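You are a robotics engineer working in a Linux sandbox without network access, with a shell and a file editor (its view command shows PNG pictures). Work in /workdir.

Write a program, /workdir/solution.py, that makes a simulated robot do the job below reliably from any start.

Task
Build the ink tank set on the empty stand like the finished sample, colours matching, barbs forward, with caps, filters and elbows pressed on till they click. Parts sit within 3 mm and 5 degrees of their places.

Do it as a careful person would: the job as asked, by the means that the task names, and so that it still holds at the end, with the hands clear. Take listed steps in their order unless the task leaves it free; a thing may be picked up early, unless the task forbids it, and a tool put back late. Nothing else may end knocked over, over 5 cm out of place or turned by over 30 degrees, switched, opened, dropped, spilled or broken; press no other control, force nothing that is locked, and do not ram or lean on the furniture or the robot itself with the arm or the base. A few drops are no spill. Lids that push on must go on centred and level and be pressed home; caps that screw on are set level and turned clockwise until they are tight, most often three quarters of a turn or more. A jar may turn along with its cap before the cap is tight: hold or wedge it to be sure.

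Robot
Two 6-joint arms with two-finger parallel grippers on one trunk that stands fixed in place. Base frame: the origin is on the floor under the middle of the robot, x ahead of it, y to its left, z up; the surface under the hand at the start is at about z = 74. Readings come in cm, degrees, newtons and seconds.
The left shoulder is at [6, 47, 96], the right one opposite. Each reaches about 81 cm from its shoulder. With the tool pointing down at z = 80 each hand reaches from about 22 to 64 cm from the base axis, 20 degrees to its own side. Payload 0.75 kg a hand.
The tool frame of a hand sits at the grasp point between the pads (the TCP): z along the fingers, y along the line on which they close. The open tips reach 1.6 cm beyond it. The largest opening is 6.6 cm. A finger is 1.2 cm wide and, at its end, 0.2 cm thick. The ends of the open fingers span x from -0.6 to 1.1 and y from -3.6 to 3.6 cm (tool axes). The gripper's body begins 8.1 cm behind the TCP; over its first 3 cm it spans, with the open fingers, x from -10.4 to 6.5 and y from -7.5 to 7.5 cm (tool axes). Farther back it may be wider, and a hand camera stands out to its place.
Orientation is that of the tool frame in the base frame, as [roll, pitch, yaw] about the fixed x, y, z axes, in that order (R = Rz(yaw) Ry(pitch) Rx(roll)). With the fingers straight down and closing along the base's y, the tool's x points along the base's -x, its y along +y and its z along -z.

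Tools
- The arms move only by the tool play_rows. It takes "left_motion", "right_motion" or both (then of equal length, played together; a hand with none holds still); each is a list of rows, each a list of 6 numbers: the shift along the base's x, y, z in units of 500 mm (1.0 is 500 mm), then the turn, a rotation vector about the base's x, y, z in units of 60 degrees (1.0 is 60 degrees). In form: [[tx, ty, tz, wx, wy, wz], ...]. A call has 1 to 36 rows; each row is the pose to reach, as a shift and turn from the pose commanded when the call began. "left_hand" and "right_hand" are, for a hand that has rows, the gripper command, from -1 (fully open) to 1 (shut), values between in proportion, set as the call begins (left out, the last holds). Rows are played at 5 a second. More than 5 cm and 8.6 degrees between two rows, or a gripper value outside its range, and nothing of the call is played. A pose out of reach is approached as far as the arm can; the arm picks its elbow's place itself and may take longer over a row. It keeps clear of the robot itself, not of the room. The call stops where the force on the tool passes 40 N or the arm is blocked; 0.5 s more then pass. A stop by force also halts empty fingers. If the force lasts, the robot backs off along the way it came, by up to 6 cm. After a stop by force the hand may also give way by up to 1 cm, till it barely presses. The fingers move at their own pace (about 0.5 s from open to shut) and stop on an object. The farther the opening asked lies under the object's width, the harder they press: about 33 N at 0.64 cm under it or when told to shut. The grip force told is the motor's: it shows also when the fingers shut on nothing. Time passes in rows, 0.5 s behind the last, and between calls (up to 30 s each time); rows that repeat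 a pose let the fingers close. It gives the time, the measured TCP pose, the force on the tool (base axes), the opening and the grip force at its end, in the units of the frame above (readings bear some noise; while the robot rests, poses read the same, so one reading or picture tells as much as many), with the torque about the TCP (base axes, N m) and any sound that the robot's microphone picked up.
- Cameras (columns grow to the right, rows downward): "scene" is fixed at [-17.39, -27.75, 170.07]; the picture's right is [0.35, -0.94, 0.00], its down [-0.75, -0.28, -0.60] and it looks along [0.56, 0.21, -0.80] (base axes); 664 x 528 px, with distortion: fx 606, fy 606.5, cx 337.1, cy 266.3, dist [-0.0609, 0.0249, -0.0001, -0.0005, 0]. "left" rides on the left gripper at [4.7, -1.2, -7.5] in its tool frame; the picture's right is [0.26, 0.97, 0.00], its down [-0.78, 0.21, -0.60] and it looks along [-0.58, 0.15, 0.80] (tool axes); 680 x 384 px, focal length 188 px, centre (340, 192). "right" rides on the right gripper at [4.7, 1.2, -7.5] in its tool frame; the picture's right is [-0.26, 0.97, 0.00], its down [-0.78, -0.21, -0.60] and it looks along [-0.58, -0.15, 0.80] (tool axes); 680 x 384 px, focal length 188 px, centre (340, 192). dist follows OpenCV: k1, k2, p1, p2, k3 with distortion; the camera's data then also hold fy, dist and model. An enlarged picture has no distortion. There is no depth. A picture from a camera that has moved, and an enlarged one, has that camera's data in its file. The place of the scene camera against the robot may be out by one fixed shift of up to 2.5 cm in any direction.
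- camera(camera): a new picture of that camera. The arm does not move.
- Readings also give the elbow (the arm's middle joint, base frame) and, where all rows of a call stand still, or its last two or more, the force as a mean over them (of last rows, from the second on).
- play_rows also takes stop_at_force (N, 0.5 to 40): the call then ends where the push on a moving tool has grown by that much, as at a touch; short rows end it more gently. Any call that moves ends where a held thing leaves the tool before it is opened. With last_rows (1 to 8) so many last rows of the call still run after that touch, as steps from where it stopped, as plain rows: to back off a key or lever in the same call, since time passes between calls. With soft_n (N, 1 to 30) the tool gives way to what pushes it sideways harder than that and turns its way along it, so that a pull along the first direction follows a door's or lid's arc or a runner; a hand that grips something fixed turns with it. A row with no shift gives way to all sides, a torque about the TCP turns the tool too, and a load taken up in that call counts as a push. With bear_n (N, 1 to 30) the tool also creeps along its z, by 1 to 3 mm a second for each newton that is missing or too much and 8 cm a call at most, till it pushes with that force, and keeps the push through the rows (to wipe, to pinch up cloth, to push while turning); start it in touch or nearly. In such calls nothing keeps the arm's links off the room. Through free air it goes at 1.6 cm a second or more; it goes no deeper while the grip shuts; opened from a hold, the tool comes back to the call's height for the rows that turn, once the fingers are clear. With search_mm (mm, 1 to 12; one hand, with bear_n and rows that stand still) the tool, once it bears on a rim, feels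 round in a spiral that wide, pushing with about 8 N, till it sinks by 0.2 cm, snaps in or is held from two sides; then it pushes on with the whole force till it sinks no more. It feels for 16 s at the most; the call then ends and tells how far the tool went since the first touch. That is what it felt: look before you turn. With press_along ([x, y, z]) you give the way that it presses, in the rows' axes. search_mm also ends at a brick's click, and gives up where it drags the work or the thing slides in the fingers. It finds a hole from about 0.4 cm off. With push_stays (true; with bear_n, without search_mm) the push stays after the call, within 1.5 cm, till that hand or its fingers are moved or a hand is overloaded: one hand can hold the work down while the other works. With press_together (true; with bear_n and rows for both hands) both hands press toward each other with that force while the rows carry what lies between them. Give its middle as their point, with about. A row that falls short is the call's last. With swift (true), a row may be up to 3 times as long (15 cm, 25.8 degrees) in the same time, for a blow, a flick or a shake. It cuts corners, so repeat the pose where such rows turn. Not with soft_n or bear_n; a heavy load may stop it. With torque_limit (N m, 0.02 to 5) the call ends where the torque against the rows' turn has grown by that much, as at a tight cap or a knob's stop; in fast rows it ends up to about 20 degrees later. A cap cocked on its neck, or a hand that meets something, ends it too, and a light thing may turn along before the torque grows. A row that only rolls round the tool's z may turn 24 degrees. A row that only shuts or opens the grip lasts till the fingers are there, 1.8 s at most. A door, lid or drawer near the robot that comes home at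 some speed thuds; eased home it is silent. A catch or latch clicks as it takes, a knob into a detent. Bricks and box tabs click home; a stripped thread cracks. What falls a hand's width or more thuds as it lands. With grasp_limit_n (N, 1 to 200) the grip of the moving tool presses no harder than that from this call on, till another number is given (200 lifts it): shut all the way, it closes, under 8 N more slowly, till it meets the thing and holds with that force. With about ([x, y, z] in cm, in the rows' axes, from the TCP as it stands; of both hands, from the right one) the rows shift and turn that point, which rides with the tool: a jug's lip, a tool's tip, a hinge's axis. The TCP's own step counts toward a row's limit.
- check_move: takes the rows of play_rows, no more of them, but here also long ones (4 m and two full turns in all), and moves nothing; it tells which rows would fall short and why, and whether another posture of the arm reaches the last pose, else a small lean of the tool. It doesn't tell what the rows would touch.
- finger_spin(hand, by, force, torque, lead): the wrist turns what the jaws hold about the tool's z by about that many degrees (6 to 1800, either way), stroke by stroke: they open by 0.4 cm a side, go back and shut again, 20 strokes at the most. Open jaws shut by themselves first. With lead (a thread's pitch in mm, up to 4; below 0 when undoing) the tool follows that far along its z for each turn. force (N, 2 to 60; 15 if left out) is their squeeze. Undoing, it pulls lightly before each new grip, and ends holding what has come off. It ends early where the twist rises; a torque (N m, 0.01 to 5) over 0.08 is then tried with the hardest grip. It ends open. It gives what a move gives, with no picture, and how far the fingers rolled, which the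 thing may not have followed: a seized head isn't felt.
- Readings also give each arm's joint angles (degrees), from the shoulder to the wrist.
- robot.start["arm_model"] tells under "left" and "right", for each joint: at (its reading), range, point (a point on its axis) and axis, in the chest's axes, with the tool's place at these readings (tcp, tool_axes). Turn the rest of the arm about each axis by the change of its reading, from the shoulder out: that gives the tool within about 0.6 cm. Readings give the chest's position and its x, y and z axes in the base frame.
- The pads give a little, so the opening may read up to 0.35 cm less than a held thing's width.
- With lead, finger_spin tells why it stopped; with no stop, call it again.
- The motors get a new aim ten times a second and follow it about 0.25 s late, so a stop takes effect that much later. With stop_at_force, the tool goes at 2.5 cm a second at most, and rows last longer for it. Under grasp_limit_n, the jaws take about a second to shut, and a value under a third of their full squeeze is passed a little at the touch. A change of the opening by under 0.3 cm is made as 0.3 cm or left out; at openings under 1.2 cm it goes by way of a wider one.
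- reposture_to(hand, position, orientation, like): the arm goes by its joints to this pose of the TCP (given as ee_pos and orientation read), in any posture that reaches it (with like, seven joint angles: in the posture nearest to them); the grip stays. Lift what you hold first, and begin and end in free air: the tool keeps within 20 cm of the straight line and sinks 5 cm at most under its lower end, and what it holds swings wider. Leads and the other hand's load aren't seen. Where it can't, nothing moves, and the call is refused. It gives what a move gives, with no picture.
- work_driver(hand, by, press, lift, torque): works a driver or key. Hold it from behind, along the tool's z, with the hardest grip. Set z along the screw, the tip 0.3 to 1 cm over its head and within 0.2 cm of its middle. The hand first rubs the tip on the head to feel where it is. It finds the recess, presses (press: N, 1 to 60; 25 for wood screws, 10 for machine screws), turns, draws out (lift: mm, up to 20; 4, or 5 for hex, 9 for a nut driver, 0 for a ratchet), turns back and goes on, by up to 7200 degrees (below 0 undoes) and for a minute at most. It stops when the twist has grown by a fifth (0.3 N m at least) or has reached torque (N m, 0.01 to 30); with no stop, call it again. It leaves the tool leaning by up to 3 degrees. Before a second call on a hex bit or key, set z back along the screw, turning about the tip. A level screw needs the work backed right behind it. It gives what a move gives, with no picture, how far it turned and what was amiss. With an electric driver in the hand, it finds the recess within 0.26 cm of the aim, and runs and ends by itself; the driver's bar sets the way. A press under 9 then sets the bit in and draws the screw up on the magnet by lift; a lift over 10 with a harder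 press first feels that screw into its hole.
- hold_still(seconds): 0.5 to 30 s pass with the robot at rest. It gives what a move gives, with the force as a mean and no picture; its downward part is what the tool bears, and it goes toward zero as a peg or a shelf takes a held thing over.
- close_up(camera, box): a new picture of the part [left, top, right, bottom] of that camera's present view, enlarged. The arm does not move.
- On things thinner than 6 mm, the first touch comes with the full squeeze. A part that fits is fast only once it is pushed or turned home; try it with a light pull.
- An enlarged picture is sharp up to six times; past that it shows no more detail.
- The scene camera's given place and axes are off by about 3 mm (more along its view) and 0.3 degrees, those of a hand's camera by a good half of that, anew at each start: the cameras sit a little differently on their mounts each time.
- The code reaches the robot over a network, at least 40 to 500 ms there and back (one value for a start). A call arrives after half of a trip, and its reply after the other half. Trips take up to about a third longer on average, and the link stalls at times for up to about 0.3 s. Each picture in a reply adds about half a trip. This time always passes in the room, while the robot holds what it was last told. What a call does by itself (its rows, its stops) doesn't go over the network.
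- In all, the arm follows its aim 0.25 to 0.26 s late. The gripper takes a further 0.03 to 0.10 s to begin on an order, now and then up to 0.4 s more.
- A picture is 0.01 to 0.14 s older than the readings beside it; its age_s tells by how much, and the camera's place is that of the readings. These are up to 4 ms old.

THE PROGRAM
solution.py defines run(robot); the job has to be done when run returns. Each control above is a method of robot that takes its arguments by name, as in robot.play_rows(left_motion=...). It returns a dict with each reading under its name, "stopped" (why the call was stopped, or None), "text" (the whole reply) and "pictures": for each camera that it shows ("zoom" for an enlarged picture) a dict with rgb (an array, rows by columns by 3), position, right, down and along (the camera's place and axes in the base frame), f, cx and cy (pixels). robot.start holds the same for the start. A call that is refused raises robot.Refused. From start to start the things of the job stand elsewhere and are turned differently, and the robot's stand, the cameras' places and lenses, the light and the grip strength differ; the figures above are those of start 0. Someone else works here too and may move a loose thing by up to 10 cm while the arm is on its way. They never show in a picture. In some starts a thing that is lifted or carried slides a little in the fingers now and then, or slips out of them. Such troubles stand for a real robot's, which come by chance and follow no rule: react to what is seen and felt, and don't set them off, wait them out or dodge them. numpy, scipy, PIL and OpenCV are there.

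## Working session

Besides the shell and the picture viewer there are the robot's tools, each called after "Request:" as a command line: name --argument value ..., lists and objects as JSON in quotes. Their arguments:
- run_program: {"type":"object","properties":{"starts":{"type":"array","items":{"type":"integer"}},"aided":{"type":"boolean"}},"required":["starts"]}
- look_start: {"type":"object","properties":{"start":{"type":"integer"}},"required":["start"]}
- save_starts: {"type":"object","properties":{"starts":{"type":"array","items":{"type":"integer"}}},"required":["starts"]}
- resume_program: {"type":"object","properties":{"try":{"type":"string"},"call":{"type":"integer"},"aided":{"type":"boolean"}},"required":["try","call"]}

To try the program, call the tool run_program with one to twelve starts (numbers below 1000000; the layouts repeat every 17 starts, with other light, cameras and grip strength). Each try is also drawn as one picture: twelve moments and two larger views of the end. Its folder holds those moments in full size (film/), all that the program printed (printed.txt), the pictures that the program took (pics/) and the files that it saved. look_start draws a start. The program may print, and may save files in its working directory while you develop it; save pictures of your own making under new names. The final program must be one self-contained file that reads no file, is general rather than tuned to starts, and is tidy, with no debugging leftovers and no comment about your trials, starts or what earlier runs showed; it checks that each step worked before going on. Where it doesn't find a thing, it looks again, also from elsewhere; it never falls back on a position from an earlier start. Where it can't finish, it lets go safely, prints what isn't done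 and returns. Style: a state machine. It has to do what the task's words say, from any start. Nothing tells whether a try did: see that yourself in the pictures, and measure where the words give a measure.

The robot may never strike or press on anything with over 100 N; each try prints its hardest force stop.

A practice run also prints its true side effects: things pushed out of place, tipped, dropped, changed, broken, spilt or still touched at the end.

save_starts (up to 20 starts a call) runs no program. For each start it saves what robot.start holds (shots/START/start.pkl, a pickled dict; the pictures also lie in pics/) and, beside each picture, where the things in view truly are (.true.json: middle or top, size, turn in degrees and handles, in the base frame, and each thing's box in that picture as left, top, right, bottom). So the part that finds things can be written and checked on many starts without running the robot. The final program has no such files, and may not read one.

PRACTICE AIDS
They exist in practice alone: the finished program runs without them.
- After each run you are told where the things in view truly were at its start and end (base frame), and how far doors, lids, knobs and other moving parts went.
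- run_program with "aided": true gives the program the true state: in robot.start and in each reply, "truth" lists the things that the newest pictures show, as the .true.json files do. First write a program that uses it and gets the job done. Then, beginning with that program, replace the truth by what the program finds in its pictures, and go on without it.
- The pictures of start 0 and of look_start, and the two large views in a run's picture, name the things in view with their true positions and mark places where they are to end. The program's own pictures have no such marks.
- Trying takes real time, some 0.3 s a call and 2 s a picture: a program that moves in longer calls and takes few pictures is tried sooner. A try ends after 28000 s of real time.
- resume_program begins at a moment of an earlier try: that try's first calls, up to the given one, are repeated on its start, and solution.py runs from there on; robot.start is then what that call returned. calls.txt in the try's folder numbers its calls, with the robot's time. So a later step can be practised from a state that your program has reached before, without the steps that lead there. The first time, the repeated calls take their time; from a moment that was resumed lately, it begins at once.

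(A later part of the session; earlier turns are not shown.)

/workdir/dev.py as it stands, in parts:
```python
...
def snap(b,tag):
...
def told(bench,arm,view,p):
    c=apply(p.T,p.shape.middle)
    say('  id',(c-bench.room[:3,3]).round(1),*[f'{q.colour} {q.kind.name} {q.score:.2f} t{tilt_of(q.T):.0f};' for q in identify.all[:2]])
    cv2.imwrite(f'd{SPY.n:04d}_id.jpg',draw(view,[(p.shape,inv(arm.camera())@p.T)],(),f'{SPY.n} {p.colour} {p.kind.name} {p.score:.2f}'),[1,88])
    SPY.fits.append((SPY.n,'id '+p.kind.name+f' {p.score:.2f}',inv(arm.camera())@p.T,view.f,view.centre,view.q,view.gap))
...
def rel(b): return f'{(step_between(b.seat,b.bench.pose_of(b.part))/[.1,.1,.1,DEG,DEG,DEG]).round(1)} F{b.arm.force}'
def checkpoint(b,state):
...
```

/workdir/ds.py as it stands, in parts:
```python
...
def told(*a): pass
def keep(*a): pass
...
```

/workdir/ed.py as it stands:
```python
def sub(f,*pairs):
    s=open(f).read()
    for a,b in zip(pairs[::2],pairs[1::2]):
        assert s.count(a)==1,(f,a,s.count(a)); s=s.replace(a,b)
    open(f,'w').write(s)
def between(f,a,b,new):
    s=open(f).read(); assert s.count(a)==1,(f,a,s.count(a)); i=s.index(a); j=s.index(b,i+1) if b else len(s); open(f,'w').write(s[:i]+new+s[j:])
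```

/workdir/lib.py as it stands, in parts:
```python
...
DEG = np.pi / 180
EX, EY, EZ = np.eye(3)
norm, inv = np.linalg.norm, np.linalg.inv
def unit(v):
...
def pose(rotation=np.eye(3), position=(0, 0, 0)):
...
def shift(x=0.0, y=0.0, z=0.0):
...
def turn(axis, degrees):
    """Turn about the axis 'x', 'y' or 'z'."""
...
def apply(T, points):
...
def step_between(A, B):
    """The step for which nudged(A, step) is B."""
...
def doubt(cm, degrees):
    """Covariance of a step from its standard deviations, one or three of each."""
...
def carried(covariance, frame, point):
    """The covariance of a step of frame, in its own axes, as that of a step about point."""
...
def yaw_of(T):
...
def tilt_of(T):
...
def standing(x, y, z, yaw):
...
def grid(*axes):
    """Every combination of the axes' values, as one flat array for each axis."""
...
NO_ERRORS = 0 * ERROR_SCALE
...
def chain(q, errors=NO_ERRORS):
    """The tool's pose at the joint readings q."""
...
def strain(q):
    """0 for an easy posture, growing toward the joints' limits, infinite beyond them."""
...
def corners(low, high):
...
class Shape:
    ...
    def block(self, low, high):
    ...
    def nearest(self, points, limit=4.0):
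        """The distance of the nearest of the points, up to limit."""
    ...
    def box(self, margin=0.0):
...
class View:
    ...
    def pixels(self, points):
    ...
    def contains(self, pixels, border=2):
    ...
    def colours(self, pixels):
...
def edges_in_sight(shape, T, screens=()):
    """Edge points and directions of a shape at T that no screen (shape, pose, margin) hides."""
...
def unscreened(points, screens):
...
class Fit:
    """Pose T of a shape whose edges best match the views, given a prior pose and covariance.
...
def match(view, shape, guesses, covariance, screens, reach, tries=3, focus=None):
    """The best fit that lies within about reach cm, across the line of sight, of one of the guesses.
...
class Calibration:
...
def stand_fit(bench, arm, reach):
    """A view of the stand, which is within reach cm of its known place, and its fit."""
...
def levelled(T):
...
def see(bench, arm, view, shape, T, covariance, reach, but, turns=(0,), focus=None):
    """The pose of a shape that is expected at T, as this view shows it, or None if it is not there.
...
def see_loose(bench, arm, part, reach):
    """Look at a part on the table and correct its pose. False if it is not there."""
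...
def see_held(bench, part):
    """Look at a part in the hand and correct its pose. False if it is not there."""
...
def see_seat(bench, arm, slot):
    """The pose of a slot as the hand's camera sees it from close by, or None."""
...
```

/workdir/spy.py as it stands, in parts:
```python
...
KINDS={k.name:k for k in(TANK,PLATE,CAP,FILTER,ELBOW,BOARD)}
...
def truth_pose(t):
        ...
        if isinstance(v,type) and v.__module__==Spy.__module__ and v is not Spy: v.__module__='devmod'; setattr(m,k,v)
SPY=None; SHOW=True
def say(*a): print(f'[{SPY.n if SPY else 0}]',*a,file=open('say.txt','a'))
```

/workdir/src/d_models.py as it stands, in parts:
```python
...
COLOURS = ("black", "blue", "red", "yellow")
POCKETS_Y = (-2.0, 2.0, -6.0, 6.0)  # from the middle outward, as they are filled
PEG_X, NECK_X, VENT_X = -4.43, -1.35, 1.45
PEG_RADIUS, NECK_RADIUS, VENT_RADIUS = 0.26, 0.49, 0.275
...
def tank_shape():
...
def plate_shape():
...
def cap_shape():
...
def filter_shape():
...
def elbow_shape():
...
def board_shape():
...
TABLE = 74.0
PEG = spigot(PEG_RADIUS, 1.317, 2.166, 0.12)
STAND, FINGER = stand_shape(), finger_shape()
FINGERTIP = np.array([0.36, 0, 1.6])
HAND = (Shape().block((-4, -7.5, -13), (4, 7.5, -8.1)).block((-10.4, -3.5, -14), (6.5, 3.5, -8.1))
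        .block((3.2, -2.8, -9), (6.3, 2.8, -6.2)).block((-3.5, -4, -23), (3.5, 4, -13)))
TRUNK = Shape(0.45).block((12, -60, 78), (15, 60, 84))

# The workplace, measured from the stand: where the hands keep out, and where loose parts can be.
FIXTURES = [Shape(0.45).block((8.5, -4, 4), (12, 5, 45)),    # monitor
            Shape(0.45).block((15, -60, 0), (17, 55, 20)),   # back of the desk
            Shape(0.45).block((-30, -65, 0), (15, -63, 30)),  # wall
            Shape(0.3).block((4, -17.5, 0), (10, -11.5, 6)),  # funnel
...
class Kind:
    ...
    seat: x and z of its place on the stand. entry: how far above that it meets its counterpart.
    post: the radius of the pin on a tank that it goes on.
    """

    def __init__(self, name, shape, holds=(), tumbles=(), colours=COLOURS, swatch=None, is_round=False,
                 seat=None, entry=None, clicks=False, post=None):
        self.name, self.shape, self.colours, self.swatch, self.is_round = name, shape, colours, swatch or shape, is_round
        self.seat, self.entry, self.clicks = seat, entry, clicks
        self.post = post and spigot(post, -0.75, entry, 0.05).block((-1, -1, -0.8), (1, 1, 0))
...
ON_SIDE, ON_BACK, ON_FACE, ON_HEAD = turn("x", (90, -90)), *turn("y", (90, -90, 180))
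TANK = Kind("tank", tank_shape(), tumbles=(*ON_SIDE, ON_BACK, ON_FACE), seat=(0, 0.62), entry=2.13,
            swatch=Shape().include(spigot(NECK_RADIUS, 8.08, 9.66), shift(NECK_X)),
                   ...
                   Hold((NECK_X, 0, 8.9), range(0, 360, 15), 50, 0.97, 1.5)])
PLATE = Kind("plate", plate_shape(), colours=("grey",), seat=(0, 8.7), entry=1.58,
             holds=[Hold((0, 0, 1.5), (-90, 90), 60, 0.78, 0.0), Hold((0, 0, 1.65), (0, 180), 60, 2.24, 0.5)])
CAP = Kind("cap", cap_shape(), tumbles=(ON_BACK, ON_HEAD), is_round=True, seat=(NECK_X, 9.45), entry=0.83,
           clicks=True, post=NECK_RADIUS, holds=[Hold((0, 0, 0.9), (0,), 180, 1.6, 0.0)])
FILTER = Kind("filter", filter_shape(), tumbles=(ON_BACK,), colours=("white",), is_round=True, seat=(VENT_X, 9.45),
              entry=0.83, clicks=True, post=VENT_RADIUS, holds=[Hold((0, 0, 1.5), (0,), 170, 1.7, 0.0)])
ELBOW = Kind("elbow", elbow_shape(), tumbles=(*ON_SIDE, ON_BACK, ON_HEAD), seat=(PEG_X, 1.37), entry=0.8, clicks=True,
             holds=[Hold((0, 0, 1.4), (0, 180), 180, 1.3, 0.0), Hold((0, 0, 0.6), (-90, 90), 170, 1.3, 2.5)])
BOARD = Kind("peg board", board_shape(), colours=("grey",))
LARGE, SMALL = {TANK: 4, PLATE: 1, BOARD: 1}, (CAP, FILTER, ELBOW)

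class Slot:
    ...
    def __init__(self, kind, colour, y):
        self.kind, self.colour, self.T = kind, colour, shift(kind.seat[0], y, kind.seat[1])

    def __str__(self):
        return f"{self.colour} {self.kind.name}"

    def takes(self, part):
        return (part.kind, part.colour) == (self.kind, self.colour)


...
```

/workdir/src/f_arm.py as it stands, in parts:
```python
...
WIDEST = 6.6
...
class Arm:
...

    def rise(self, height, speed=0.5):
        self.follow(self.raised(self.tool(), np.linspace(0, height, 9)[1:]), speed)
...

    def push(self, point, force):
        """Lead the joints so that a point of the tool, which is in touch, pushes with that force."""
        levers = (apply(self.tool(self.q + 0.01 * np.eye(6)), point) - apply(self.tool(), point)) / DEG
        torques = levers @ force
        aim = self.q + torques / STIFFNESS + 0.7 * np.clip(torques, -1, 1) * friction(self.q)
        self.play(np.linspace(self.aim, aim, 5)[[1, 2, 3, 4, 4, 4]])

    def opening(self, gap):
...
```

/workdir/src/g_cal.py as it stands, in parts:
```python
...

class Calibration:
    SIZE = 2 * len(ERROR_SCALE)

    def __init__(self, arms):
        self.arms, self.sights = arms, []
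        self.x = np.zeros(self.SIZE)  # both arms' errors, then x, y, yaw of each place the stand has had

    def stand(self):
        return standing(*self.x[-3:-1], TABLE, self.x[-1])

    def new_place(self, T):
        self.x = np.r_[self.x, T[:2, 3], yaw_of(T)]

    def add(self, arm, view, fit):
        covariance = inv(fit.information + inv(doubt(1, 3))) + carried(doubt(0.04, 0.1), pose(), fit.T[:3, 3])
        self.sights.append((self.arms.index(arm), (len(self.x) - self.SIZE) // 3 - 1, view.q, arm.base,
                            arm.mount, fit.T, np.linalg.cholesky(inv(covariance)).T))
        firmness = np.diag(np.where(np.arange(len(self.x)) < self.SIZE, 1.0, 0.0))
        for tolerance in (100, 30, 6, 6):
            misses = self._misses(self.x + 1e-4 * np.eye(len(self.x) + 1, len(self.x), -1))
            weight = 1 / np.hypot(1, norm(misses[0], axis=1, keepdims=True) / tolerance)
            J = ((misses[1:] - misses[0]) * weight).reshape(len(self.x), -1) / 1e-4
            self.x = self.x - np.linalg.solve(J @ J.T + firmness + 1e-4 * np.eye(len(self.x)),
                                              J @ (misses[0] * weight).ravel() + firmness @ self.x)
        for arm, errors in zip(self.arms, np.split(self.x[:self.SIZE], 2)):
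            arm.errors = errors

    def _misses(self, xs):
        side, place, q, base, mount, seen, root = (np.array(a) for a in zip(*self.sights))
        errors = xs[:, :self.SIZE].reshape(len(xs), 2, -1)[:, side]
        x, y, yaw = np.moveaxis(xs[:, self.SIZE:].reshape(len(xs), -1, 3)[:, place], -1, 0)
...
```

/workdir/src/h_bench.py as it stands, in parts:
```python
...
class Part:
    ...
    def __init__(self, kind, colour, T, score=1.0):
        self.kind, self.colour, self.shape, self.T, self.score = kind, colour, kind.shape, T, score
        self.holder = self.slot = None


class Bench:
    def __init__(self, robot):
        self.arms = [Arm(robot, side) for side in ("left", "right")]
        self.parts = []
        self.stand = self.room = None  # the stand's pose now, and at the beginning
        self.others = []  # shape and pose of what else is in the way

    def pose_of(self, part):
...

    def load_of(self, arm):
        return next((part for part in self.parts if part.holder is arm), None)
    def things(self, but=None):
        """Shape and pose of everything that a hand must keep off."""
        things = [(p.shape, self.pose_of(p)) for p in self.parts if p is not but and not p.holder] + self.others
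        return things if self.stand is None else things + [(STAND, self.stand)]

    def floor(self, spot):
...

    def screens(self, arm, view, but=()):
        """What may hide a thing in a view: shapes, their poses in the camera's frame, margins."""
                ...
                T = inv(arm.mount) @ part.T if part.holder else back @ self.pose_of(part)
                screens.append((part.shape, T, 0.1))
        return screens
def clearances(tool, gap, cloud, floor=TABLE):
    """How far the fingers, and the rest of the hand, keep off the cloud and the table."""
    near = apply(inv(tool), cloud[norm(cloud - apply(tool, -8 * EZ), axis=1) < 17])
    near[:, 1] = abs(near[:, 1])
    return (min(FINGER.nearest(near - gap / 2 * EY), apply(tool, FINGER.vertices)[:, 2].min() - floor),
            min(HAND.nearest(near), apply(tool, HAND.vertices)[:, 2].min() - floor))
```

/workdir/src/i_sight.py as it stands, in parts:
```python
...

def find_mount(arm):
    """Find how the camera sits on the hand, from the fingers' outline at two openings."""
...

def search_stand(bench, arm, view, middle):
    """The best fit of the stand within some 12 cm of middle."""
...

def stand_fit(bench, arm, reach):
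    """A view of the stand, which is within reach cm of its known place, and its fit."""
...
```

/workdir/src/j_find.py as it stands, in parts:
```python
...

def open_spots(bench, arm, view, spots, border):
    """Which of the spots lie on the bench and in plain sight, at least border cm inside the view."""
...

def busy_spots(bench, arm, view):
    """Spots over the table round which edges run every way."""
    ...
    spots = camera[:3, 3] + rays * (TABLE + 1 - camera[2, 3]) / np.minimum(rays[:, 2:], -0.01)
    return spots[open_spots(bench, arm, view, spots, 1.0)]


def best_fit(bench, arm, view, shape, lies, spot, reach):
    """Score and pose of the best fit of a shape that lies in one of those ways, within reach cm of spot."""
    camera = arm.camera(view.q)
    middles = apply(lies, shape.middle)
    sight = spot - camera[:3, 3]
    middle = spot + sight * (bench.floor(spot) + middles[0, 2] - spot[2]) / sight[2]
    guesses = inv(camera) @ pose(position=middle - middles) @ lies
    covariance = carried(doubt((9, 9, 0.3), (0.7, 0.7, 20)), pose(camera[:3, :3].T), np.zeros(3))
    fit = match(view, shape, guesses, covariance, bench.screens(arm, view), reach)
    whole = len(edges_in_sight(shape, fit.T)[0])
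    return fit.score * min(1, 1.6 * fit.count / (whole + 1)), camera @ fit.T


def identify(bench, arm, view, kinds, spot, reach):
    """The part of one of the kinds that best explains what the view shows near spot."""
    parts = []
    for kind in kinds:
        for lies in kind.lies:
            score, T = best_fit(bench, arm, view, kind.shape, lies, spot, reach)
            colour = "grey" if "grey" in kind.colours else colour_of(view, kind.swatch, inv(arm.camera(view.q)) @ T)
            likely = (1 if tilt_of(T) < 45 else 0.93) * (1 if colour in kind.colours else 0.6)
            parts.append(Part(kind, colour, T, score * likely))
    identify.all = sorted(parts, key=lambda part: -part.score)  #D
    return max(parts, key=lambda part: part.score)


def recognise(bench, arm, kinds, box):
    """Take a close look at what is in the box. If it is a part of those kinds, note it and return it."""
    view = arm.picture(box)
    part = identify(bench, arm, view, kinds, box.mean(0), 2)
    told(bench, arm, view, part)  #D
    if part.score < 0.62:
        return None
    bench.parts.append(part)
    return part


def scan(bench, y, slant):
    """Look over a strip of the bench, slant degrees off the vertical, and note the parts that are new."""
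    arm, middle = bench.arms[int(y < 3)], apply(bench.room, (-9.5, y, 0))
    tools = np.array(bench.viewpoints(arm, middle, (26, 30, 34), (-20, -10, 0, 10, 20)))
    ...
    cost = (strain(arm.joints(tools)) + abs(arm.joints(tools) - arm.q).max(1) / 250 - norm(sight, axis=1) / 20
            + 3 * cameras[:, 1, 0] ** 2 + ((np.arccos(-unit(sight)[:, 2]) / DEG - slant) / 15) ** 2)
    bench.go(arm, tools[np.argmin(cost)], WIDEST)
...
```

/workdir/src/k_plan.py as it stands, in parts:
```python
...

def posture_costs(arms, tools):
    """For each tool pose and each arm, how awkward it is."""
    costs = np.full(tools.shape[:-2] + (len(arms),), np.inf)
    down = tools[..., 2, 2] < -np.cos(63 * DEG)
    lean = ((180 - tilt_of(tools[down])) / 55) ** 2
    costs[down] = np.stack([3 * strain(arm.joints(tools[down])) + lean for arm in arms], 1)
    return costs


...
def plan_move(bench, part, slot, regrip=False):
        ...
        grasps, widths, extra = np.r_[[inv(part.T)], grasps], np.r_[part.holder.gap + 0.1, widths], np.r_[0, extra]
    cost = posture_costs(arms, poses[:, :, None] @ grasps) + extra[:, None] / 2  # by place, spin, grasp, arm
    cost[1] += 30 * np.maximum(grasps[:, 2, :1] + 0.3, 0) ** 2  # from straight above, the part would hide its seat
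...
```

```bash
cd /workdir && cp -r src src_021 && python3 - <<'E'
from ed import *
sub('src/d_models.py',
'''TRUNK = Shape(0.45).block((12, -60, 78), (15, 60, 84))
''','''TRUNK = Shape().block((-20, -70, 0), (17.5, 70, 87))
''',
'''    post: the radius of the pin on a tank that it goes on.
    """

    def __init__(self, name, shape, holds=(),''','''    post: the radius of the pin on a tank that it goes on. proof: the score of a fit that shows such a part.
    """

    def __init__(self, name, shape, proof, holds=(),''',
'self.seat, self.entry, self.clicks = seat, entry, clicks','self.proof, self.seat, self.entry, self.clicks = proof, seat, entry, clicks',
'tank_shape(), tumbles','tank_shape(), 0.73, tumbles','plate_shape(), colours','plate_shape(), 0.73, colours',
'cap_shape(), tumbles','cap_shape(), 0.68, tumbles','filter_shape(), tumbles','filter_shape(), 0.56, tumbles','elbow_shape(), tumbles','elbow_shape(), 0.63, tumbles',
'board_shape(), colours','board_shape(), 0.62, colours',
'''        self.kind, self.colour, self.T = kind, colour, shift(kind.seat[0], y, kind.seat[1])

    def __str__(self):
        return f"{self.colour} {self.kind.name}"

    def takes(self, part):
        return (part.kind, part.colour) == (self.kind, self.colour)
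''','''        self.kind, self.sort, self.T = kind, (colour, kind), shift(kind.seat[0], y, kind.seat[1])

    def __str__(self):
        return f"{self.sort[0]} {self.kind.name}"
''')
sub('src/f_arm.py',
'''    def push(self, point, force):
        """Lead the joints so that a point of the tool, which is in touch, pushes with that force."""
        levers = (apply(self.tool(self.q + 0.01 * np.eye(6)), point) - apply(self.tool(), point)) / DEG
        torques = levers @ force
        aim = self.q + torques / STIFFNESS + 0.7 * np.clip(torques, -1, 1) * friction(self.q)
        self.play(np.linspace(self.aim, aim, 5)[[1, 2, 3, 4, 4, 4]])
''','''    def touch_down(self, point, most):
        """Lower a point of the tool until it is held up, by that many cm at most."""
        top = apply(self.tool(), point)[2]
        for depth in np.arange(0.5, most + 0.5, 0.5):
            self.sink(point, 0.5, 2, restart=depth == 0.5)
            if top - apply(self.tool(), point)[2] < depth - 0.45 - 0.1 * depth:
                break

    def press(self, point, forces):
        """Push a point of the tool down with each force in turn, until something clicks or gives way."""
        q, start = self.q, apply(self.tool(), point)
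        levers = (start - apply(self.tool(q + 0.01 * np.eye(6)), point))[:, 2] / DEG
        for force in forces:
            aim = q + force * levers / STIFFNESS + 0.7 * np.clip(force * levers, -1, 1) * friction(q)
            self.play(np.linspace(self.aim, aim, 5)[[1, 2, 3, 4, 4, 4]])
            say("  pushed", force, (step_between(self.tool(q) @ shift(*point), self.tool() @ shift(*point)) / MM).round(1), self.force)  #D
            if self.clicked or norm(apply(self.tool(), point) - start) > 0.5:
                break
        self.ease()

    def ease(self):
        """Stop pushing."""
        self.play(np.linspace(self.aim, self.q, 3)[1:])
''')
between('src/g_cal.py','class Calibration',None,'''class Calibration:
    def __init__(self, arms, stand):
        self.arms, self.sights = arms, []
        self.x = np.r_[NO_ERRORS, NO_ERRORS, stand[:2, 3], yaw_of(stand)]

    def stand(self):
        return standing(*self.x[-3:-1], TABLE, self.x[-1])

    def add(self, arm, view, fit):
        covariance = inv(fit.information + inv(doubt(1, 3))) + doubt(0.04, 0.1)
        self.sights.append((self.arms.index(arm), view.q, arm.base, arm.mount, fit.T,
                            np.linalg.cholesky(inv(covariance)).T))
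        firmness = np.diag(np.r_[np.ones(len(self.x) - 3), 0, 0, 0])
        for tolerance in (100, 30, 6, 6):
            misses = self._misses(self.x + 1e-4 * np.eye(len(self.x) + 1, len(self.x), -1))
            weight = 1 / np.hypot(1, norm(misses[0], axis=1, keepdims=True) / tolerance)
            J = ((misses[1:] - misses[0]) * weight).reshape(len(self.x), -1) / 1e-4
            self.x = self.x - np.linalg.solve(J @ J.T + firmness, J @ (misses[0] * weight).ravel() + firmness @ self.x)
        for each, errors in zip(self.arms, np.split(self.x[:-3], 2)):
            each.errors = errors

    def _misses(self, xs):
        side, q, base, mount, seen, root = (np.array(a) for a in zip(*self.sights))
        errors = xs[:, :-3].reshape(len(xs), 2, -1)[:, side]
        x, y, yaw = xs[:, -3:].T[..., None]
        expected = inv(base @ chain(q, errors) @ mount) @ standing(x, y, TABLE, yaw)
        return (root @ step_between(expected, seen)[..., None])[..., 0]


''')
sub('src/h_bench.py',
'''        self.kind, self.colour, self.shape, self.T, self.score = kind, colour, kind.shape, T, score
''','''        self.kind, self.sort, self.shape, self.T, self.score = kind, (colour, kind), kind.shape, T, score
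''',
'''        self.parts = []
        self.stand = self.room = None  # the stand's pose now, and at the beginning
        self.others = []  # shape and pose of what else is in the way
''','''        self.parts, self.slots = [], []
        self.stand = self.room = None  # the stand's pose now, and at the beginning
        self.unexplored = [TANK_ZONE]
''',
'''    def load_of(self, arm):''','''    def loose(self, sort):
        return [part for part in self.parts if part.sort == sort and not part.slot]

    def shortfall(self, sort):
        """How many more parts of that colour and kind there should be."""
        return max(sum(slot.sort == sort for slot in self.slots), 1) - sum(part.sort == sort for part in self.parts)

    def note(self, part):
        """Add a part that has been seen. If that makes one too many, forget the least certain."""
        self.parts.append(part)
        if self.shortfall(part.sort) < 0:
            self.parts.remove(min(self.loose(part.sort), key=lambda other: other.score))

    def load_of(self, arm):''',
'''        things = [(p.shape, self.pose_of(p)) for p in self.parts if p is not but and not p.holder] + self.others
        return things if self.stand is None else things + [(STAND, self.stand)]
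''','''        if self.stand is None:
            return []
        return ([(part.shape, self.pose_of(part)) for part in self.parts if part is not but and not part.holder]
                + [(STAND, self.stand)] + [(shape, self.room) for shape in FIXTURES + self.unexplored])
''',
'''    def screens(self, arm, view, but=()):''','''    def screens(self, arm, view, but=(), margin=0.1):''',
'screens.append((part.shape, T, 0.1))','screens.append((part.shape, T, margin))',
'''    near[:, 1] = abs(near[:, 1])
''','''    near[:, 1] = abs(near[:, 1])
    hand = apply(tool, HAND.vertices)
''',
'min(HAND.nearest(near), apply(tool, HAND.vertices)[:, 2].min() - floor))','min(HAND.nearest(near), TRUNK.nearest(hand), hand[:, 2].min() - floor))',
'keep off the cloud and the table','keep off the cloud, the robot and the table')
between('src/i_sight.py','def search_stand','def stand_fit','''def seek_stand(bench, arm, middle):
    """Look for the stand within some 12 cm of middle, from one place after another: view and fit, or None."""
    side, shape = np.sign(arm.base[1, 3]), set_shape(bench.filled())
    for place in LOOKOUTS:
        bench.go(arm, gripping(np.multiply(place, (1, side, 1)), -side * 15, 20), None if bench.load_of(arm) else WIDEST)
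        view = arm.picture(apply(shift(*middle, TABLE), shape.box((12, 12, 0))))
        screens, fits = bench.screens(arm, view, [part for part in bench.parts if part.slot]), []
        for x, y in zip(*grid((-8, 0, 8), (-8, 0, 8))):
            T = inv(arm.camera()) @ shift(middle[0] + x, middle[1] + y, TABLE)
            guesses = variants(T, np.arange(-32, 33, 4), (-0.05, 0, 0.05))
            fits.append(match(view, shape, guesses, doubt(4, 6), screens, 5.5, 2))
        fit = max(fits, key=lambda fit: fit.score * min(fit.count, 600))
        say("  seek", round(fit.score, 2), fit.count)  #D
        if fit.score > 0.68 and fit.count > 300:
            return view, fit
    return None


''')
sub('src/i_sight.py','''def find_mount(arm):''','''LOOKOUTS = ((38, 8, 98), (33, 15, 101), (42, 0, 100))
USUAL_PLACE = (53, 0)  # the middle of what the lookouts see of the table


def find_mount(arm):''')
between('src/j_find.py','def open_spots','def busy_spots','''def open_spots(bench, arm, view, spots):
    """Which of the spots lie on the bench, in plain sight and well inside the view."""
    back = inv(arm.camera(view.q))
    points, place = apply(back, spots), apply(inv(bench.room), spots)[:, :2]
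    screens = [(shape, back @ T, 0.4) for shape, T in bench.things() if shape not in (BOARD.shape, TANK_ZONE)]
    return (((place > BENCH_LOW) & (place < BENCH_HIGH)).all(1) & (points[:, 2] > 1)
            & unscreened(points, screens + bench.screens(arm, view, bench.parts))
            & view.contains(view.pixels(points), view.f / points[:, 2:]))


''')
sub('src/j_find.py','open_spots(bench, arm, view, spots, 1.0)','open_spots(bench, arm, view, spots)')
between('src/j_find.py','def best_fit',None,'''def best_fit(bench, arm, view, shape, lies, spot, reach):
    """Score and pose of the best fit of a shape that lies in one of those ways, within reach cm of spot."""
    camera, screens = arm.camera(view.q), bench.screens(arm, view, margin=0.3)
    middles = apply(lies, shape.middle)
    sight = spot - camera[:3, 3]
    middle = spot + sight * (bench.floor(spot) + middles[0, 2] - spot[2]) / sight[2]
    guesses = inv(camera) @ pose(position=middle - middles) @ lies
    level, askew = (carried(doubt((9, 9, 0.3), (tilt, tilt, 20)), pose(camera[:3, :3].T), np.zeros(3))
                    for tilt in (0.7, 12))
    fit = match(view, shape, guesses, level, screens, reach)
    if 0.45 < fit.score < 0.8 and reach < 3:
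        leaning = Fit([view], shape, fit.T, fit.T, askew, screens, 0.12)
        fit = leaning if leaning.score > fit.score + 0.12 else fit
    whole = len(edges_in_sight(shape, fit.T)[0])
    return fit.score * min(1, 1.6 * fit.count / (whole + 1)), camera @ fit.T


def identify(bench, arm, view, kinds, spot, reach):
    """The part of one of the kinds that best explains what the view shows near spot. Its score is 0 for a bare proof."""
    parts = []
    for kind in kinds:
        for lies in kind.lies:
            score, T = best_fit(bench, arm, view, kind.shape, lies, spot, reach)
            colour = "grey" if "grey" in kind.colours else colour_of(view, kind.swatch, inv(arm.camera(view.q)) @ T)
            if colour not in kind.colours:
                shaded = kind is FILTER and colour == "black"
                score, colour = score * (1 if shaded else 0.75), kind.colours[0]
            parts.append(Part(kind, colour, T, score * (1 if tilt_of(T) < 45 else 0.93) - kind.proof))
    identify.all = sorted(parts, key=lambda part: -part.score)  #D
    return max(parts, key=lambda part: part.score)


def examine(bench, arm, kinds, box, reach):
    """Take a close look at the box: the part of those kinds that it most likely holds."""
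    view = arm.picture(box)
    part = identify(bench, arm, view, kinds, box.mean(0), reach)
    told(bench, arm, view, part)  #D
    return part


def scan(bench, y, slant):
    """Look over a strip of the bench, slant degrees off the vertical, and note the parts that are new."""
    arm, middle = bench.arms[int(y < 3)], apply(bench.room, (-9.5, y, 0))
    tools = np.array(bench.viewpoints(arm, middle, (26, 30, 34), (-20, -10, 0, 10, 20)))
    cameras = tools @ arm.mount
    sight = middle - cameras[:, :3, 3]
    cost = (strain(arm.joints(tools)) + abs(arm.joints(tools) - arm.q).max(1) / 250 - norm(sight, axis=1) / 20
            + 3 * cameras[:, 1, 0] ** 2 + ((np.arccos(-unit(sight)[:, 2]) / DEG - abs(slant)) / 15) ** 2
            + 2 * (slant < 0) * (sight[:, 1] * y < 0))
    bench.go(arm, tools[np.argmin(cost)], WIDEST)
    view = arm.picture(middle + corners((-17.5, -8.5, 0), (17.5, 8.5, 0)))
    spots, tried = busy_spots(bench, arm, view), []
    keep(view, "scan", arm, spots)  #D

    def fresh(spot, apart):
        return open_spots(bench, arm, view, spot[None])[0] and all(norm(spot - old) > apart for old in tried)

    def check(kinds, box, reach):
        part = examine(bench, arm, kinds, box, reach)
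        if part.score > 0:
            bench.note(part)

    for spot in spots:
        kinds = [kind for kind in LARGE if any(bench.shortfall((colour, kind)) for colour in kind.colours)]
        if kinds and fresh(spot, 4):
            tried.append(spot)
            rough = identify(bench, arm, view, kinds, spot, 6)
            if rough.score + rough.kind.proof > 0.43:
                check([rough.kind], apply(rough.T, rough.shape.box((3, 3, 1))), 5)
    tried.clear()
    for spot in spots[abs(spots[:, 1] - middle[1]) < 9]:
        if fresh(spot, 1.5):
            tried.append(spot)
            check(SMALL, spot + corners((-3, -3, -1), (3, 3, 1)), 2)


''')
sub('src/d_models.py','LARGE, SMALL = {TANK: 4, PLATE: 1, BOARD: 1}, (CAP','LARGE, SMALL = (TANK, PLATE, BOARD), (CAP')
E
```

```text
(no output)
```

```bash
cd /workdir && python3 - <<'E'
from ed import *
sub('src/j_find.py','''- abs(slant)) / 15) ** 2
            + 2 * (slant < 0) * (sight[:, 1] * y < 0))''','- slant) / 15) ** 2)')
sub('src/h_bench.py','''        self.unexplored = [TANK_ZONE]
''','''        self.unexplored = [TANK_ZONE]
        self.shunned = []  # tool poses at which something went wrong
''')
sub('src/k_plan.py','''def posture_costs(arms, tools):
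    """For each tool pose and each arm, how awkward it is."""
    costs = np.full(tools.shape[:-2] + (len(arms),), np.inf)
    down = tools[..., 2, 2] < -np.cos(63 * DEG)
    lean = ((180 - tilt_of(tools[down])) / 55) ** 2
    costs[down] = np.stack([3 * strain(arm.joints(tools[down])) + lean for arm in arms], 1)
    return costs
''','''def posture_costs(bench, tools):
    """For each tool pose and each arm, how awkward it is."""
    costs = np.full(tools.shape[:-2] + (2,), np.inf)
    down = tools[..., 2, 2] < -np.cos(63 * DEG)
    tools = tools[down]
    shared = ((180 - tilt_of(tools)) / 55) ** 2
    for T in bench.shunned:
        shared += 3 * np.exp(-(((tools - T) / (0.6, 0.6, 0.6, 3)) ** 2).sum((1, 2)))
    costs[down] = np.stack([3 * strain(arm.joints(tools)) + shared for arm in bench.arms], 1)
    return costs
''','posture_costs(arms, poses','posture_costs(bench, poses')
E
cat > src/m_main.py <<'E'
# ----------------------------------------------------------------------------
# The state machine. Each state is a method that returns the next one.
#
#   calibrate > survey > choose > locate > grip > check_hold > carry
#   carry > set_down > choose                       (a stop on the way)
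#   carry > align > insert > press > [tamp] > inspect > [straighten] > choose
#   choose > finish
#
# search, find_stand, back_off, recover and give_up deal with setbacks.
# ----------------------------------------------------------------------------

class Builder:
    PATIENCE = 16  # setbacks at one slot
    STRIPS = (45, 33, 21, 9, -3, -15, -38, -27, -48)
    SLANTS = (20, 35, 5)

    def __init__(self, robot):
        self.robot, self.bench = robot, Bench(robot)
        self.arm = self.slot = self.part = self.move = self.seat = None
        self.setbacks = collections.Counter()
        self.misses = 0      # tries that failed with the present hold
        self.searches = 0    # searches since a part was last found or lost
        self.lost_at = 0.0   # the strip where a part was last seen

    def run(self, state=None):
        state = state or self.calibrate
        while state:
            checkpoint(self, state)  #D
            try:
                state = state()
            except (Interrupted, self.robot.Refused) as reason:
                state = self.setback(reason, self.recover)

    def setback(self, reason, state):
        say("SETBACK", self.slot, reason)  #D
        self.setbacks[self.slot] += 1
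        return state if self.setbacks[self.slot] < self.PATIENCE + 6 else self.give_up

    def forget(self, part):
        self.lost_at, self.searches = (inv(self.bench.room) @ self.bench.pose_of(part))[1, 3], 0
        self.bench.parts.remove(part)

    def height(self):
        """How far the part is above its seat."""
        return (inv(self.seat) @ self.bench.pose_of(self.part))[2, 3]

    def headroom(self, tool):
        """How far the part stands up beyond the fingertips of that tool pose."""
        return apply(self.bench.pose_of(self.part), self.part.shape.vertices)[:, 2].max() - apply(tool, FINGERTIP)[2]

    def hold_changed(self):
        """Look whether the part no longer sits in the fingers as its move was planned."""
        see_held(self.bench, self.part)
        change = step_between(self.move.grasp, inv(self.part.T))
        return self.arm.gap < 0.2 or norm(change[:3]) > 0.35 or norm(change[3:]) > 6 * DEG

    def let_go(self):
        part, arm = self.part, self.arm
        part.holder, part.T = None, self.bench.pose_of(part)
        arm.play([arm.q], **arm.opening(self.move.end_gap))
        arm.rise(self.headroom(arm.tool()) + 1.5, 0.3)

    # Getting to know the robot and the bench

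    def calibrate(self):
        """Look at the stand from many postures of both arms, and read the colours of its pegs."""
        bench, calibration, votes = self.bench, None, collections.Counter()
        for arm in bench.arms[::-1]:
            self.arm = arm
            sight = seek_stand(bench, arm, USUAL_PLACE if bench.stand is None else bench.stand[:2, 3])
            if sight is None:
                return self.setback("the stand is not to be seen", self.calibrate)
            mounted = find_mount(arm)
            stand = arm.camera(sight[0].q) @ sight[1].T
            calibration = calibration or Calibration(bench.arms, stand)
            if norm((stand - calibration.stand())[:2, 3]) > 5:
                return self.setback("the stand has moved", self.calibrate)
            calibration.add(arm, *sight)
            used, good = [arm.q], 0
            while good < 5:
                bench.stand = calibration.stand()
                if bench.room is None or norm(bench.room - bench.stand) < 3:
                    bench.room = bench.stand
                tools = np.array(bench.viewpoints(arm, apply(bench.stand, STAND.middle), (25, 30, 38), (5, 15, 25, 35)))
                novelty = norm((arm.joints(tools)[:, None] - used) * (2, 1, 1, 1, 1, 0.5), axis=2).min(1)
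                bench.go(arm, tools[np.argmax(novelty)], WIDEST)
                mounted = mounted or find_mount(arm)
                used.append(arm.q)
                view, fit = stand_fit(bench, arm, max(3 - good, 1.3))
                say("  stand", mounted, round(fit.score, 2), fit.count, step_between(bench.stand, arm.camera() @ fit.T) / MM)  #D
                if fit.score > 0.62:
                    good += 1
                    calibration.add(arm, view, fit)
                    votes.update((colour_of(view, PEG, fit.T @ shift(PEG_X, y)), y) for y in POCKETS_Y)
                elif len(used) > good + 3:
                    return self.setback("the stand has moved", self.calibrate)
        bench.stand = calibration.stand()
        bench.slots = all_slots(max(itertools.permutations(COLOURS),
                                    key=lambda order: sum(votes[pair] for pair in zip(order, POCKETS_Y))))
        return self.survey

    def survey(self):
        for y in self.STRIPS:
            scan(self.bench, y, self.SLANTS[0])
        self.bench.unexplored = []
        say("PARTS", len(self.bench.parts), *sorted(f"{p.sort[0][:3]}-{p.kind.name[:3]} {p.score:.2f}" for p in self.bench.parts))  #D
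        return self.choose

    def choose(self):
        """Pick the next slot. One that keeps failing waits for others, as far as the order of building allows."""
        bench = self.bench
        empty = [slot for slot in bench.slots if slot not in bench.filled()]
        ready = [slot for slot in empty if (slot.kind is empty[0].kind or empty[0].kind.clicks)
                 and bench.loose(slot.sort) and self.setbacks[slot] < self.PATIENCE]
        if bench.missing() and self.searches < (2 if ready else 5):
            return self.search
        if not ready:
            return self.finish
        self.slot = min(ready, key=lambda slot: self.setbacks[slot] // 6)
        self.part = min(bench.loose(self.slot.sort),
                        key=lambda part: norm(part.T[:3, 3] - apply(bench.stand, (-15, 0, 0))) + 30 * part.refusals)
        return self.locate

    def search(self):
        """Look for missing parts, from where one was last seen outward, each time from other places."""
        strips = np.unique(np.clip(self.lost_at + 4 * self.searches + np.arange(-121, 111, 11), -49, 47))
        for y in sorted(strips, key=lambda y: abs(y - self.lost_at)):
            scan(self.bench, y, self.SLANTS[self.searches % 3])
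            if not self.bench.missing():
                break
        self.searches += 1
        return self.choose

    def find_stand(self):
        sight = seek_stand(self.bench, self.arm, self.bench.stand[:2, 3])
        if sight is None:
            return self.setback("the stand is not to be seen", self.check_hold)
        self.bench.stand = levelled(self.arm.camera() @ sight[1].T)
        return self.check_hold

    # Taking and carrying a part

    def locate(self):
        """Plan the part's next move, hover over it and see that it is there."""
        bench, known = self.bench, self.part
        move = self.move = plan_move(bench, known, self.slot)
        if move is None:
            known.refusals += 1
            if known.refusals > 2:
                self.forget(known)
            return self.setback("there is no way to grip it", self.choose)
        arm, tool = move.arm, move.start @ move.grasp
        self.arm, self.misses = arm, 0
        bench.go(arm, arm.tool(arm.raised(tool, np.array([self.headroom(tool) + 2.5]))[0]), move.start_gap)
        for board in bench.loose(("grey", BOARD)):
            if board.shape.nearest(apply(inv(board.T) @ known.T, known.shape.vertices)) < 2:
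                see_loose(bench, arm, board, 0.8)
        self.forget(known)
        part = examine(bench, arm, SMALL if known.kind in SMALL else [known.kind], apply(known.T, known.shape.box(1.2)), 2)
        if part.score > (-0.08 if part.sort == known.sort else 0):
            part.score = max(part.score, 0) + 0.2
            bench.note(part)
        if part.sort != known.sort or part not in bench.parts:
            bench.shunned.append(tool)
            return self.setback("it is not where it was", self.choose)
        self.part, part.T = part, part.kind.spun_like(part.T, move.start)
        change = step_between(move.start, part.T)
        say("  change", change / MM)  #D
        if norm(change[:2]) > 1 or norm(change[3:]) > 10 * DEG:
            return self.setback("it lies otherwise", self.locate)
        return self.grip

    def grip(self):
        bench, part, arm, move = self.bench, self.part, self.arm, self.move
        arm.line(shift(z=self.headroom(part.T @ move.grasp) + 0.6) @ part.T @ move.grasp)
        if not see_loose(bench, arm, part, 0.5):
            bench.shunned.append(part.T @ move.grasp)
            return self.setback("it is not where it was", self.locate)
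        tool = part.T @ move.grasp
        arrived = arm.descend(tool, self.headroom(tool) + 0.3)
        held = inv(arm.tool()) @ part.T
        if arrived:
            arm.play([arm.q], **arm.opening(0))
        say("  gap", arm.gap, move.width, step_between(tool, arm.tool()) / MM)  #D
        if not -0.45 < arm.gap - move.width < 0.2:
            bench.shunned.append(tool)
            arm.set_gap(move.start_gap)
            return self.setback("the grip has missed", self.locate)
        off_centre = apply(held @ move.grasp, FINGERTIP)[1]
        part.holder, part.T = arm, shift(y=-off_centre) @ held
        arm.rise(1.5, 0.3)
        return self.check_hold

    def check_hold(self):
        """See whether, and how, the hand holds the part."""
        if self.arm.gap < 0.2:
            self.forget(self.part)
            return self.setback("the hand is empty", self.choose)
        see_held(self.bench, self.part)
        return self.carry

    def carry(self):
        bench, part, arm = self.bench, self.part, self.arm
        regrip = self.misses >= 2 or self.setbacks[self.slot] >= self.PATIENCE
        move = plan_move(bench, part, self.slot, regrip)
        if move is None:
            part.T, self.misses = inv(self.move.grasp), np.inf
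            return self.setback("there is no way on with this hold", self.carry)
        self.move = move
        bench.go(arm, (approach(bench, self.slot) if move.final else shift(z=2.0)) @ move.end @ inv(part.T))
        return self.align if move.final else self.set_down

    def set_down(self):
        bench, part, arm = self.bench, self.part, self.arm
        if np.isfinite(self.misses) and self.hold_changed():
            return self.setback("it has moved in the fingers", self.check_hold)
        arm.line(shift(z=0.4) @ self.move.end @ inv(part.T), 0.3)
        arm.touch_down(part.T[:3, 3], 2.5)
        say("  down", step_between(self.move.end, bench.pose_of(part)) / MM, arm.force)  #D
        arm.ease()
        self.let_go()
        if not see_loose(bench, arm, part, 0.6):
            self.forget(part)
            return self.setback("it has not stayed put", self.choose)
        return self.choose

    # Putting a part in its place

    def align(self):
        """Bring the part to just over its seat."""
        bench, part, arm = self.bench, self.part, self.arm
        for _ in range(3):
            if self.hold_changed():
                return self.setback("it has moved in the fingers", self.check_hold)
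            seat = see_seat(bench, arm, self.slot)
            if seat is None:
                bench.shunned.append(self.move.end @ self.move.grasp)
                return self.setback("the stand is not where it was", self.find_stand)
            self.seat = part.kind.spun_like(seat, self.move.end)
            miss = step_between(bench.pose_of(part), self.seat)
            if norm(miss[:2]) < 0.4 and norm(miss[3:]) < 2 * DEG:
                break
            arm.line(self.seat @ shift(z=part.kind.entry + 1.8) @ inv(part.T))
        point, mouth = part.T[:3, 3], self.seat @ shift(z=part.kind.entry)
        arm.line(arm.tool(arm.joints(mouth @ inv(part.T)) - arm.swing(point, 0.6)), 0.3)
        arm.play([arm.q])
        arm.settle(point, mouth[:3, 3])
        say("  over", rel(self))  #D
        return self.insert

    def insert(self):
        """Let the part sink onto its counterpart, and feel round if it comes to rest on the rim."""
        part, arm = self.part, self.arm
        point, inside = part.T[:3, 3], part.kind.entry - 0.43
        arm.clicked = False
        arm.sink(point, self.height() - inside + 0.25, 5)
        say("  sunk", rel(self))  #D
        for _ in range(4):
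            before = self.height()
            if before < inside:
                break
            arm.sink(point, 0.45, 3, restart=False)
            say("  sunk", rel(self))  #D
            if self.height() > max(before - 0.12, inside):
                snap(self, "rim")  #D
                arm.feel(point, 0.25 + 0.1 * self.misses, 2)
                say("  felt", rel(self))  #D
                break
        if self.height() > inside and not arm.clicked:
            return self.setback("it does not go in", self.back_off)
        if self.height() > 0.5:
            arm.line(shift(z=-self.height()) @ arm.tool(), 0.15)
            say("  lowered", rel(self))  #D
        return self.press

    def press(self):
        """Push the part home. Without a click, look that it really sits on its counterpart before letting go."""
        part, arm = self.part, self.arm
        arm.press(part.T[:3, 3], (12, 19, 26) if part.kind.clicks else (5,))
        if not (part.kind.clicks and arm.clicked):
            see_held(self.bench, part)
            say("  sits", rel(self))  #D
            if self.height() > 0.45 or tilt_of(inv(self.seat) @ self.bench.pose_of(part)) > 10 or arm.gap < 0.2:
                return self.setback("it does not go home", self.back_off)
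        self.let_go()
        return self.tamp if part.kind.clicks and not arm.clicked else self.inspect

    def back_off(self):
        self.misses += 1
        self.bench.shunned.append(self.arm.tool())
        self.arm.ease()
        self.arm.rise(self.part.kind.entry + 2.0 - self.height(), 0.2)
        return self.check_hold

    def tamp(self):
        """Press the part home with the fingertips on its top, where it cannot slide in the grip."""
        bench, part, arm = self.bench, self.part, self.arm
        height, gap = part.kind.crown
        for _ in range(3):
            part.T = self.seat
            see_loose(bench, arm, part, 0.6)
            tool = self.seat @ self.move.grasp
            edge = FINGERTIP - EX * np.clip(3 * tool[2, 0], -0.5, 0.5)
            tool = pose(position=apply(part.T, (0, 0, height + 0.7)) - apply(tool, edge)) @ tool
            arm.set_gap(gap)
            arm.descend(tool, 0.5)
            arm.touch_down(edge, 2)
            say("  on top", (apply(inv(part.T) @ arm.tool(), edge) * 10).round(1), arm.force); snap(self, "tamp")  #D
            arm.press(edge, (15, 22, 29, 36))
            arm.rise(2, 0.3)
            arm.set_gap(self.move.end_gap)
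            if arm.clicked:
                return self.inspect
        return self.setback("it does not click", self.locate)

    def inspect(self):
        """See the part in its place, and whether its barb, if it has one, points forward."""
        bench, part, arm = self.bench, self.part, self.arm
        part.slot, part.T = self.slot, self.slot.T
        seat = see_seat(bench, arm, self.slot)
        self.seat = self.seat if seat is None else seat
        view = arm.picture(apply(self.seat, part.shape.box(0.5)))
        T = see(bench, arm, view, part.shape, self.seat, doubt(0.2, (0.7, 0.7, 6)), 0.5, [part], (-8, 0, 8))
        say("  PLACED", self.slot, T is not None and step_between(self.seat, part.kind.spun_like(T, self.seat)) / MM)  #D
        self.twist = 0 if T is None or part.kind is not ELBOW else yaw_of(inv(self.seat) @ T)
        if abs(self.twist) > 2.2 and self.misses < 5:
            return self.straighten
        return self.choose

    def straighten(self):
        """Turn an elbow on its peg."""
        arm = self.arm
        self.misses += 1
        tool = self.seat @ turn("z", self.twist) @ self.move.grasp
        arm.descend(tool, self.headroom(tool) + 0.3)
        arm.play([arm.q], **arm.opening(0))
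        peg = arm.tool() @ inv(self.move.grasp)
        arm.line(peg @ turn("z", -self.twist) @ self.move.grasp, 0.15)
        say("  turned", step_between(peg, arm.tool() @ inv(self.move.grasp)) / MM)  #D
        arm.play([arm.q], **arm.opening(self.move.end_gap))
        arm.rise(self.headroom(arm.tool()) + 1.5, 0.3)
        return self.inspect

    # Ending

    def recover(self):
        """After a move that was cut short, get clear and see what the hand holds."""
        for arm in self.bench.arms:
            if arm.stopped:
                arm.rise(1.5, 0.3)
        if self.bench.unexplored:
            return self.survey if self.bench.slots else self.calibrate
        return self.check_hold if self.bench.load_of(self.arm) else self.choose

    def give_up(self):
        if self.bench.load_of(self.arm):
            with contextlib.suppress(Interrupted, self.robot.Refused):
                self.arm.touch_down(self.part.T[:3, 3], 15)
                self.arm.ease()
                self.let_go()
        return self.finish

    def finish(self):
        with contextlib.suppress(Interrupted, self.robot.Refused):
            self.bench.park()
        empty = [str(slot) for slot in self.bench.slots if slot not in self.bench.filled()]
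        if not self.bench.slots:
            print("Not done: the stand was not found.")
        else:
            print("Not done: " + ", ".join(empty) + "." if empty else "The set is complete.")


def run(robot):
    Builder(robot).run()
E
python3 - <<'E'
from ed import *
sub('src/h_bench.py','''        self.holder = self.slot = None
''','''        self.holder = self.slot = None
        self.refusals = 0  # how often no way to grip it was found
''','''    def note(self, part):''','''    def missing(self):
        return any(self.shortfall(slot.sort) for slot in self.slots)

    def note(self, part):''')
sub('src/f_arm.py','''    def rise(self, height, speed=0.5):''','''    def descend(self, goal, height):
        """Come straight down from that height to the pose goal. False if the tool does not get there."""
        self.follow(self.joints(shift(z=np.linspace(height, 0, 5)) @ goal), 0.3)
        for _ in range(2):
            if norm(apply(goal - self.tool(), FINGERTIP)) > 0.15:
                self.line(goal, 0.3)
        return norm(apply(goal - self.tool(), FINGERTIP)) < 0.45

    def rise(self, height, speed=0.5):''')
sub('src/d_models.py','seat=None, entry=None, clicks=False, post=None):','seat=None, entry=None, crown=None, post=None):',
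'self.proof, self.seat, self.entry, self.clicks = proof, seat, entry, clicks','self.proof, self.seat, self.entry, self.crown, self.clicks = proof, seat, entry, crown, bool(crown)',
'clicks=True, post=NECK_RADIUS','crown=(1.69, 0), post=NECK_RADIUS','clicks=True, post=VENT_RADIUS','crown=(1.95, 0.8), post=VENT_RADIUS','entry=0.8, clicks=True','entry=0.8, crown=(2.04, 0)',
'''proof: the score of a fit that shows such a part.
''','''proof: the score of a fit that shows such a part.
    crown: for a part that clicks, the height of its top and the gap of the fingertips that press on it.
''')
sub('spy.py','SPY=None; SHOW=True','SPY=None; SHOW=True; MM=np.array([.1,.1,.1,DEG,DEG,DEG])')
sub('dev.py',"{q.colour}","{q.sort[0]}","{p.colour}","{p.sort[0]}")
E
./mklib.sh; cat fake.py | head -40; cat > t25.py <<'E'
from sv import *
import time
def say(*a): print(*a)
for n in (4,6,10,13,15,16):
    b,V=load2(n); b.unexplored=[]; b.shunned=[]; b.slots=all_slots(('red','blue','yellow','black')); b.parts=[]
    for t in truth(n):
        try: k,T=truth_pose(t)
        except IndexError: continue
        if t['tilt']<30 and k in('cap','filter','elbow'): b.parts.append(Part(KINDS[k],t['name'].split()[0],T))
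    for s in b.slots[:5]: p=Part(s.kind,s.sort[0],s.T); p.slot=s; b.parts.append(p)
    for p in b.parts:
        if not p.slot and p.T[0,3]<27:
            t0=time.time(); print(n,p.T[:2,3],end=''); m=plan_move(b,p,next(s for s in b.slots if s.sort==p.sort))
            if m is None: print(p.sort[0],p.kind.name,'NONE',time.time()-t0)
E
python3 t25.py
```

```text
"""dry-run robot: perfect arm, replays start pictures"""
import pickle,numpy as np,copy,lib
from lib import *
class Fake:
    Refused=Exception
    def __init__(s,n):
        s.start=pickle.load(open(f'/workdir/shots/{n}/start.pkl','rb')); s.r=copy.copy(s.start); s.A={h:Arm(s,h) for h in('left','right')}; s.T={h:a.tool() for h,a in s.A.items()}
    def play_rows(s,**k):
        for h,a in s.A.items():
            if h+'_motion' in k:
                R=np.array(k[h+'_motion']); assert np.isfinite(R).all(); T=s.T[h]=nudged(s.T[h],R[-1]*ROW_UNIT); s.r['time']+=.7+.2*len(R)
                s.r[h+'_ee_pos']=T[:3,3]; s.r[h+'_orientation']=Rotation.from_matrix(T[:3,:3]).as_euler('xyz',True); s.r[h+'_joint angles']=np.insert(a.joints(T)*JOINT_SIGNS[h],2,0)
                if h+'_hand' in k: s.r[h+'_finger_gap']=3.3*(1-k[h+'_hand'])
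        return dict(s.r)
    def close_up(s,camera,box=None):
        C=s.T[camera]@s.A[camera].told_mount; p=dict(s.start['pictures'][camera],position=C[:3,3],right=C[:3,0],down=C[:3,1],along=C[:3,2]); return {'pictures':{'zoom':p,camera:p},'text':''}
    camera=close_up
4 [ 24.7 -33.1]4 [ 26.1 -24.4]4 [ 23.7 -49.9]6 [ 21.58 -25.64]blue elbow NONE 0.8546295166015625
6 [ 22.28 -36.74]red elbow NONE 1.1612155437469482
6 [ 24.  -21.1]10 [ 25.72 -12.43]10 [21.64  0.61]red elbow NONE 1.5399091243743896
13 [ 24.1 -51.1]15 [ 25.1 -16.4]16 [ 24.3 -51.4]16 [ 24.2 -43.5]16 [ 26.08 -15.9 ]16 [ 25.6 -19.2]
```

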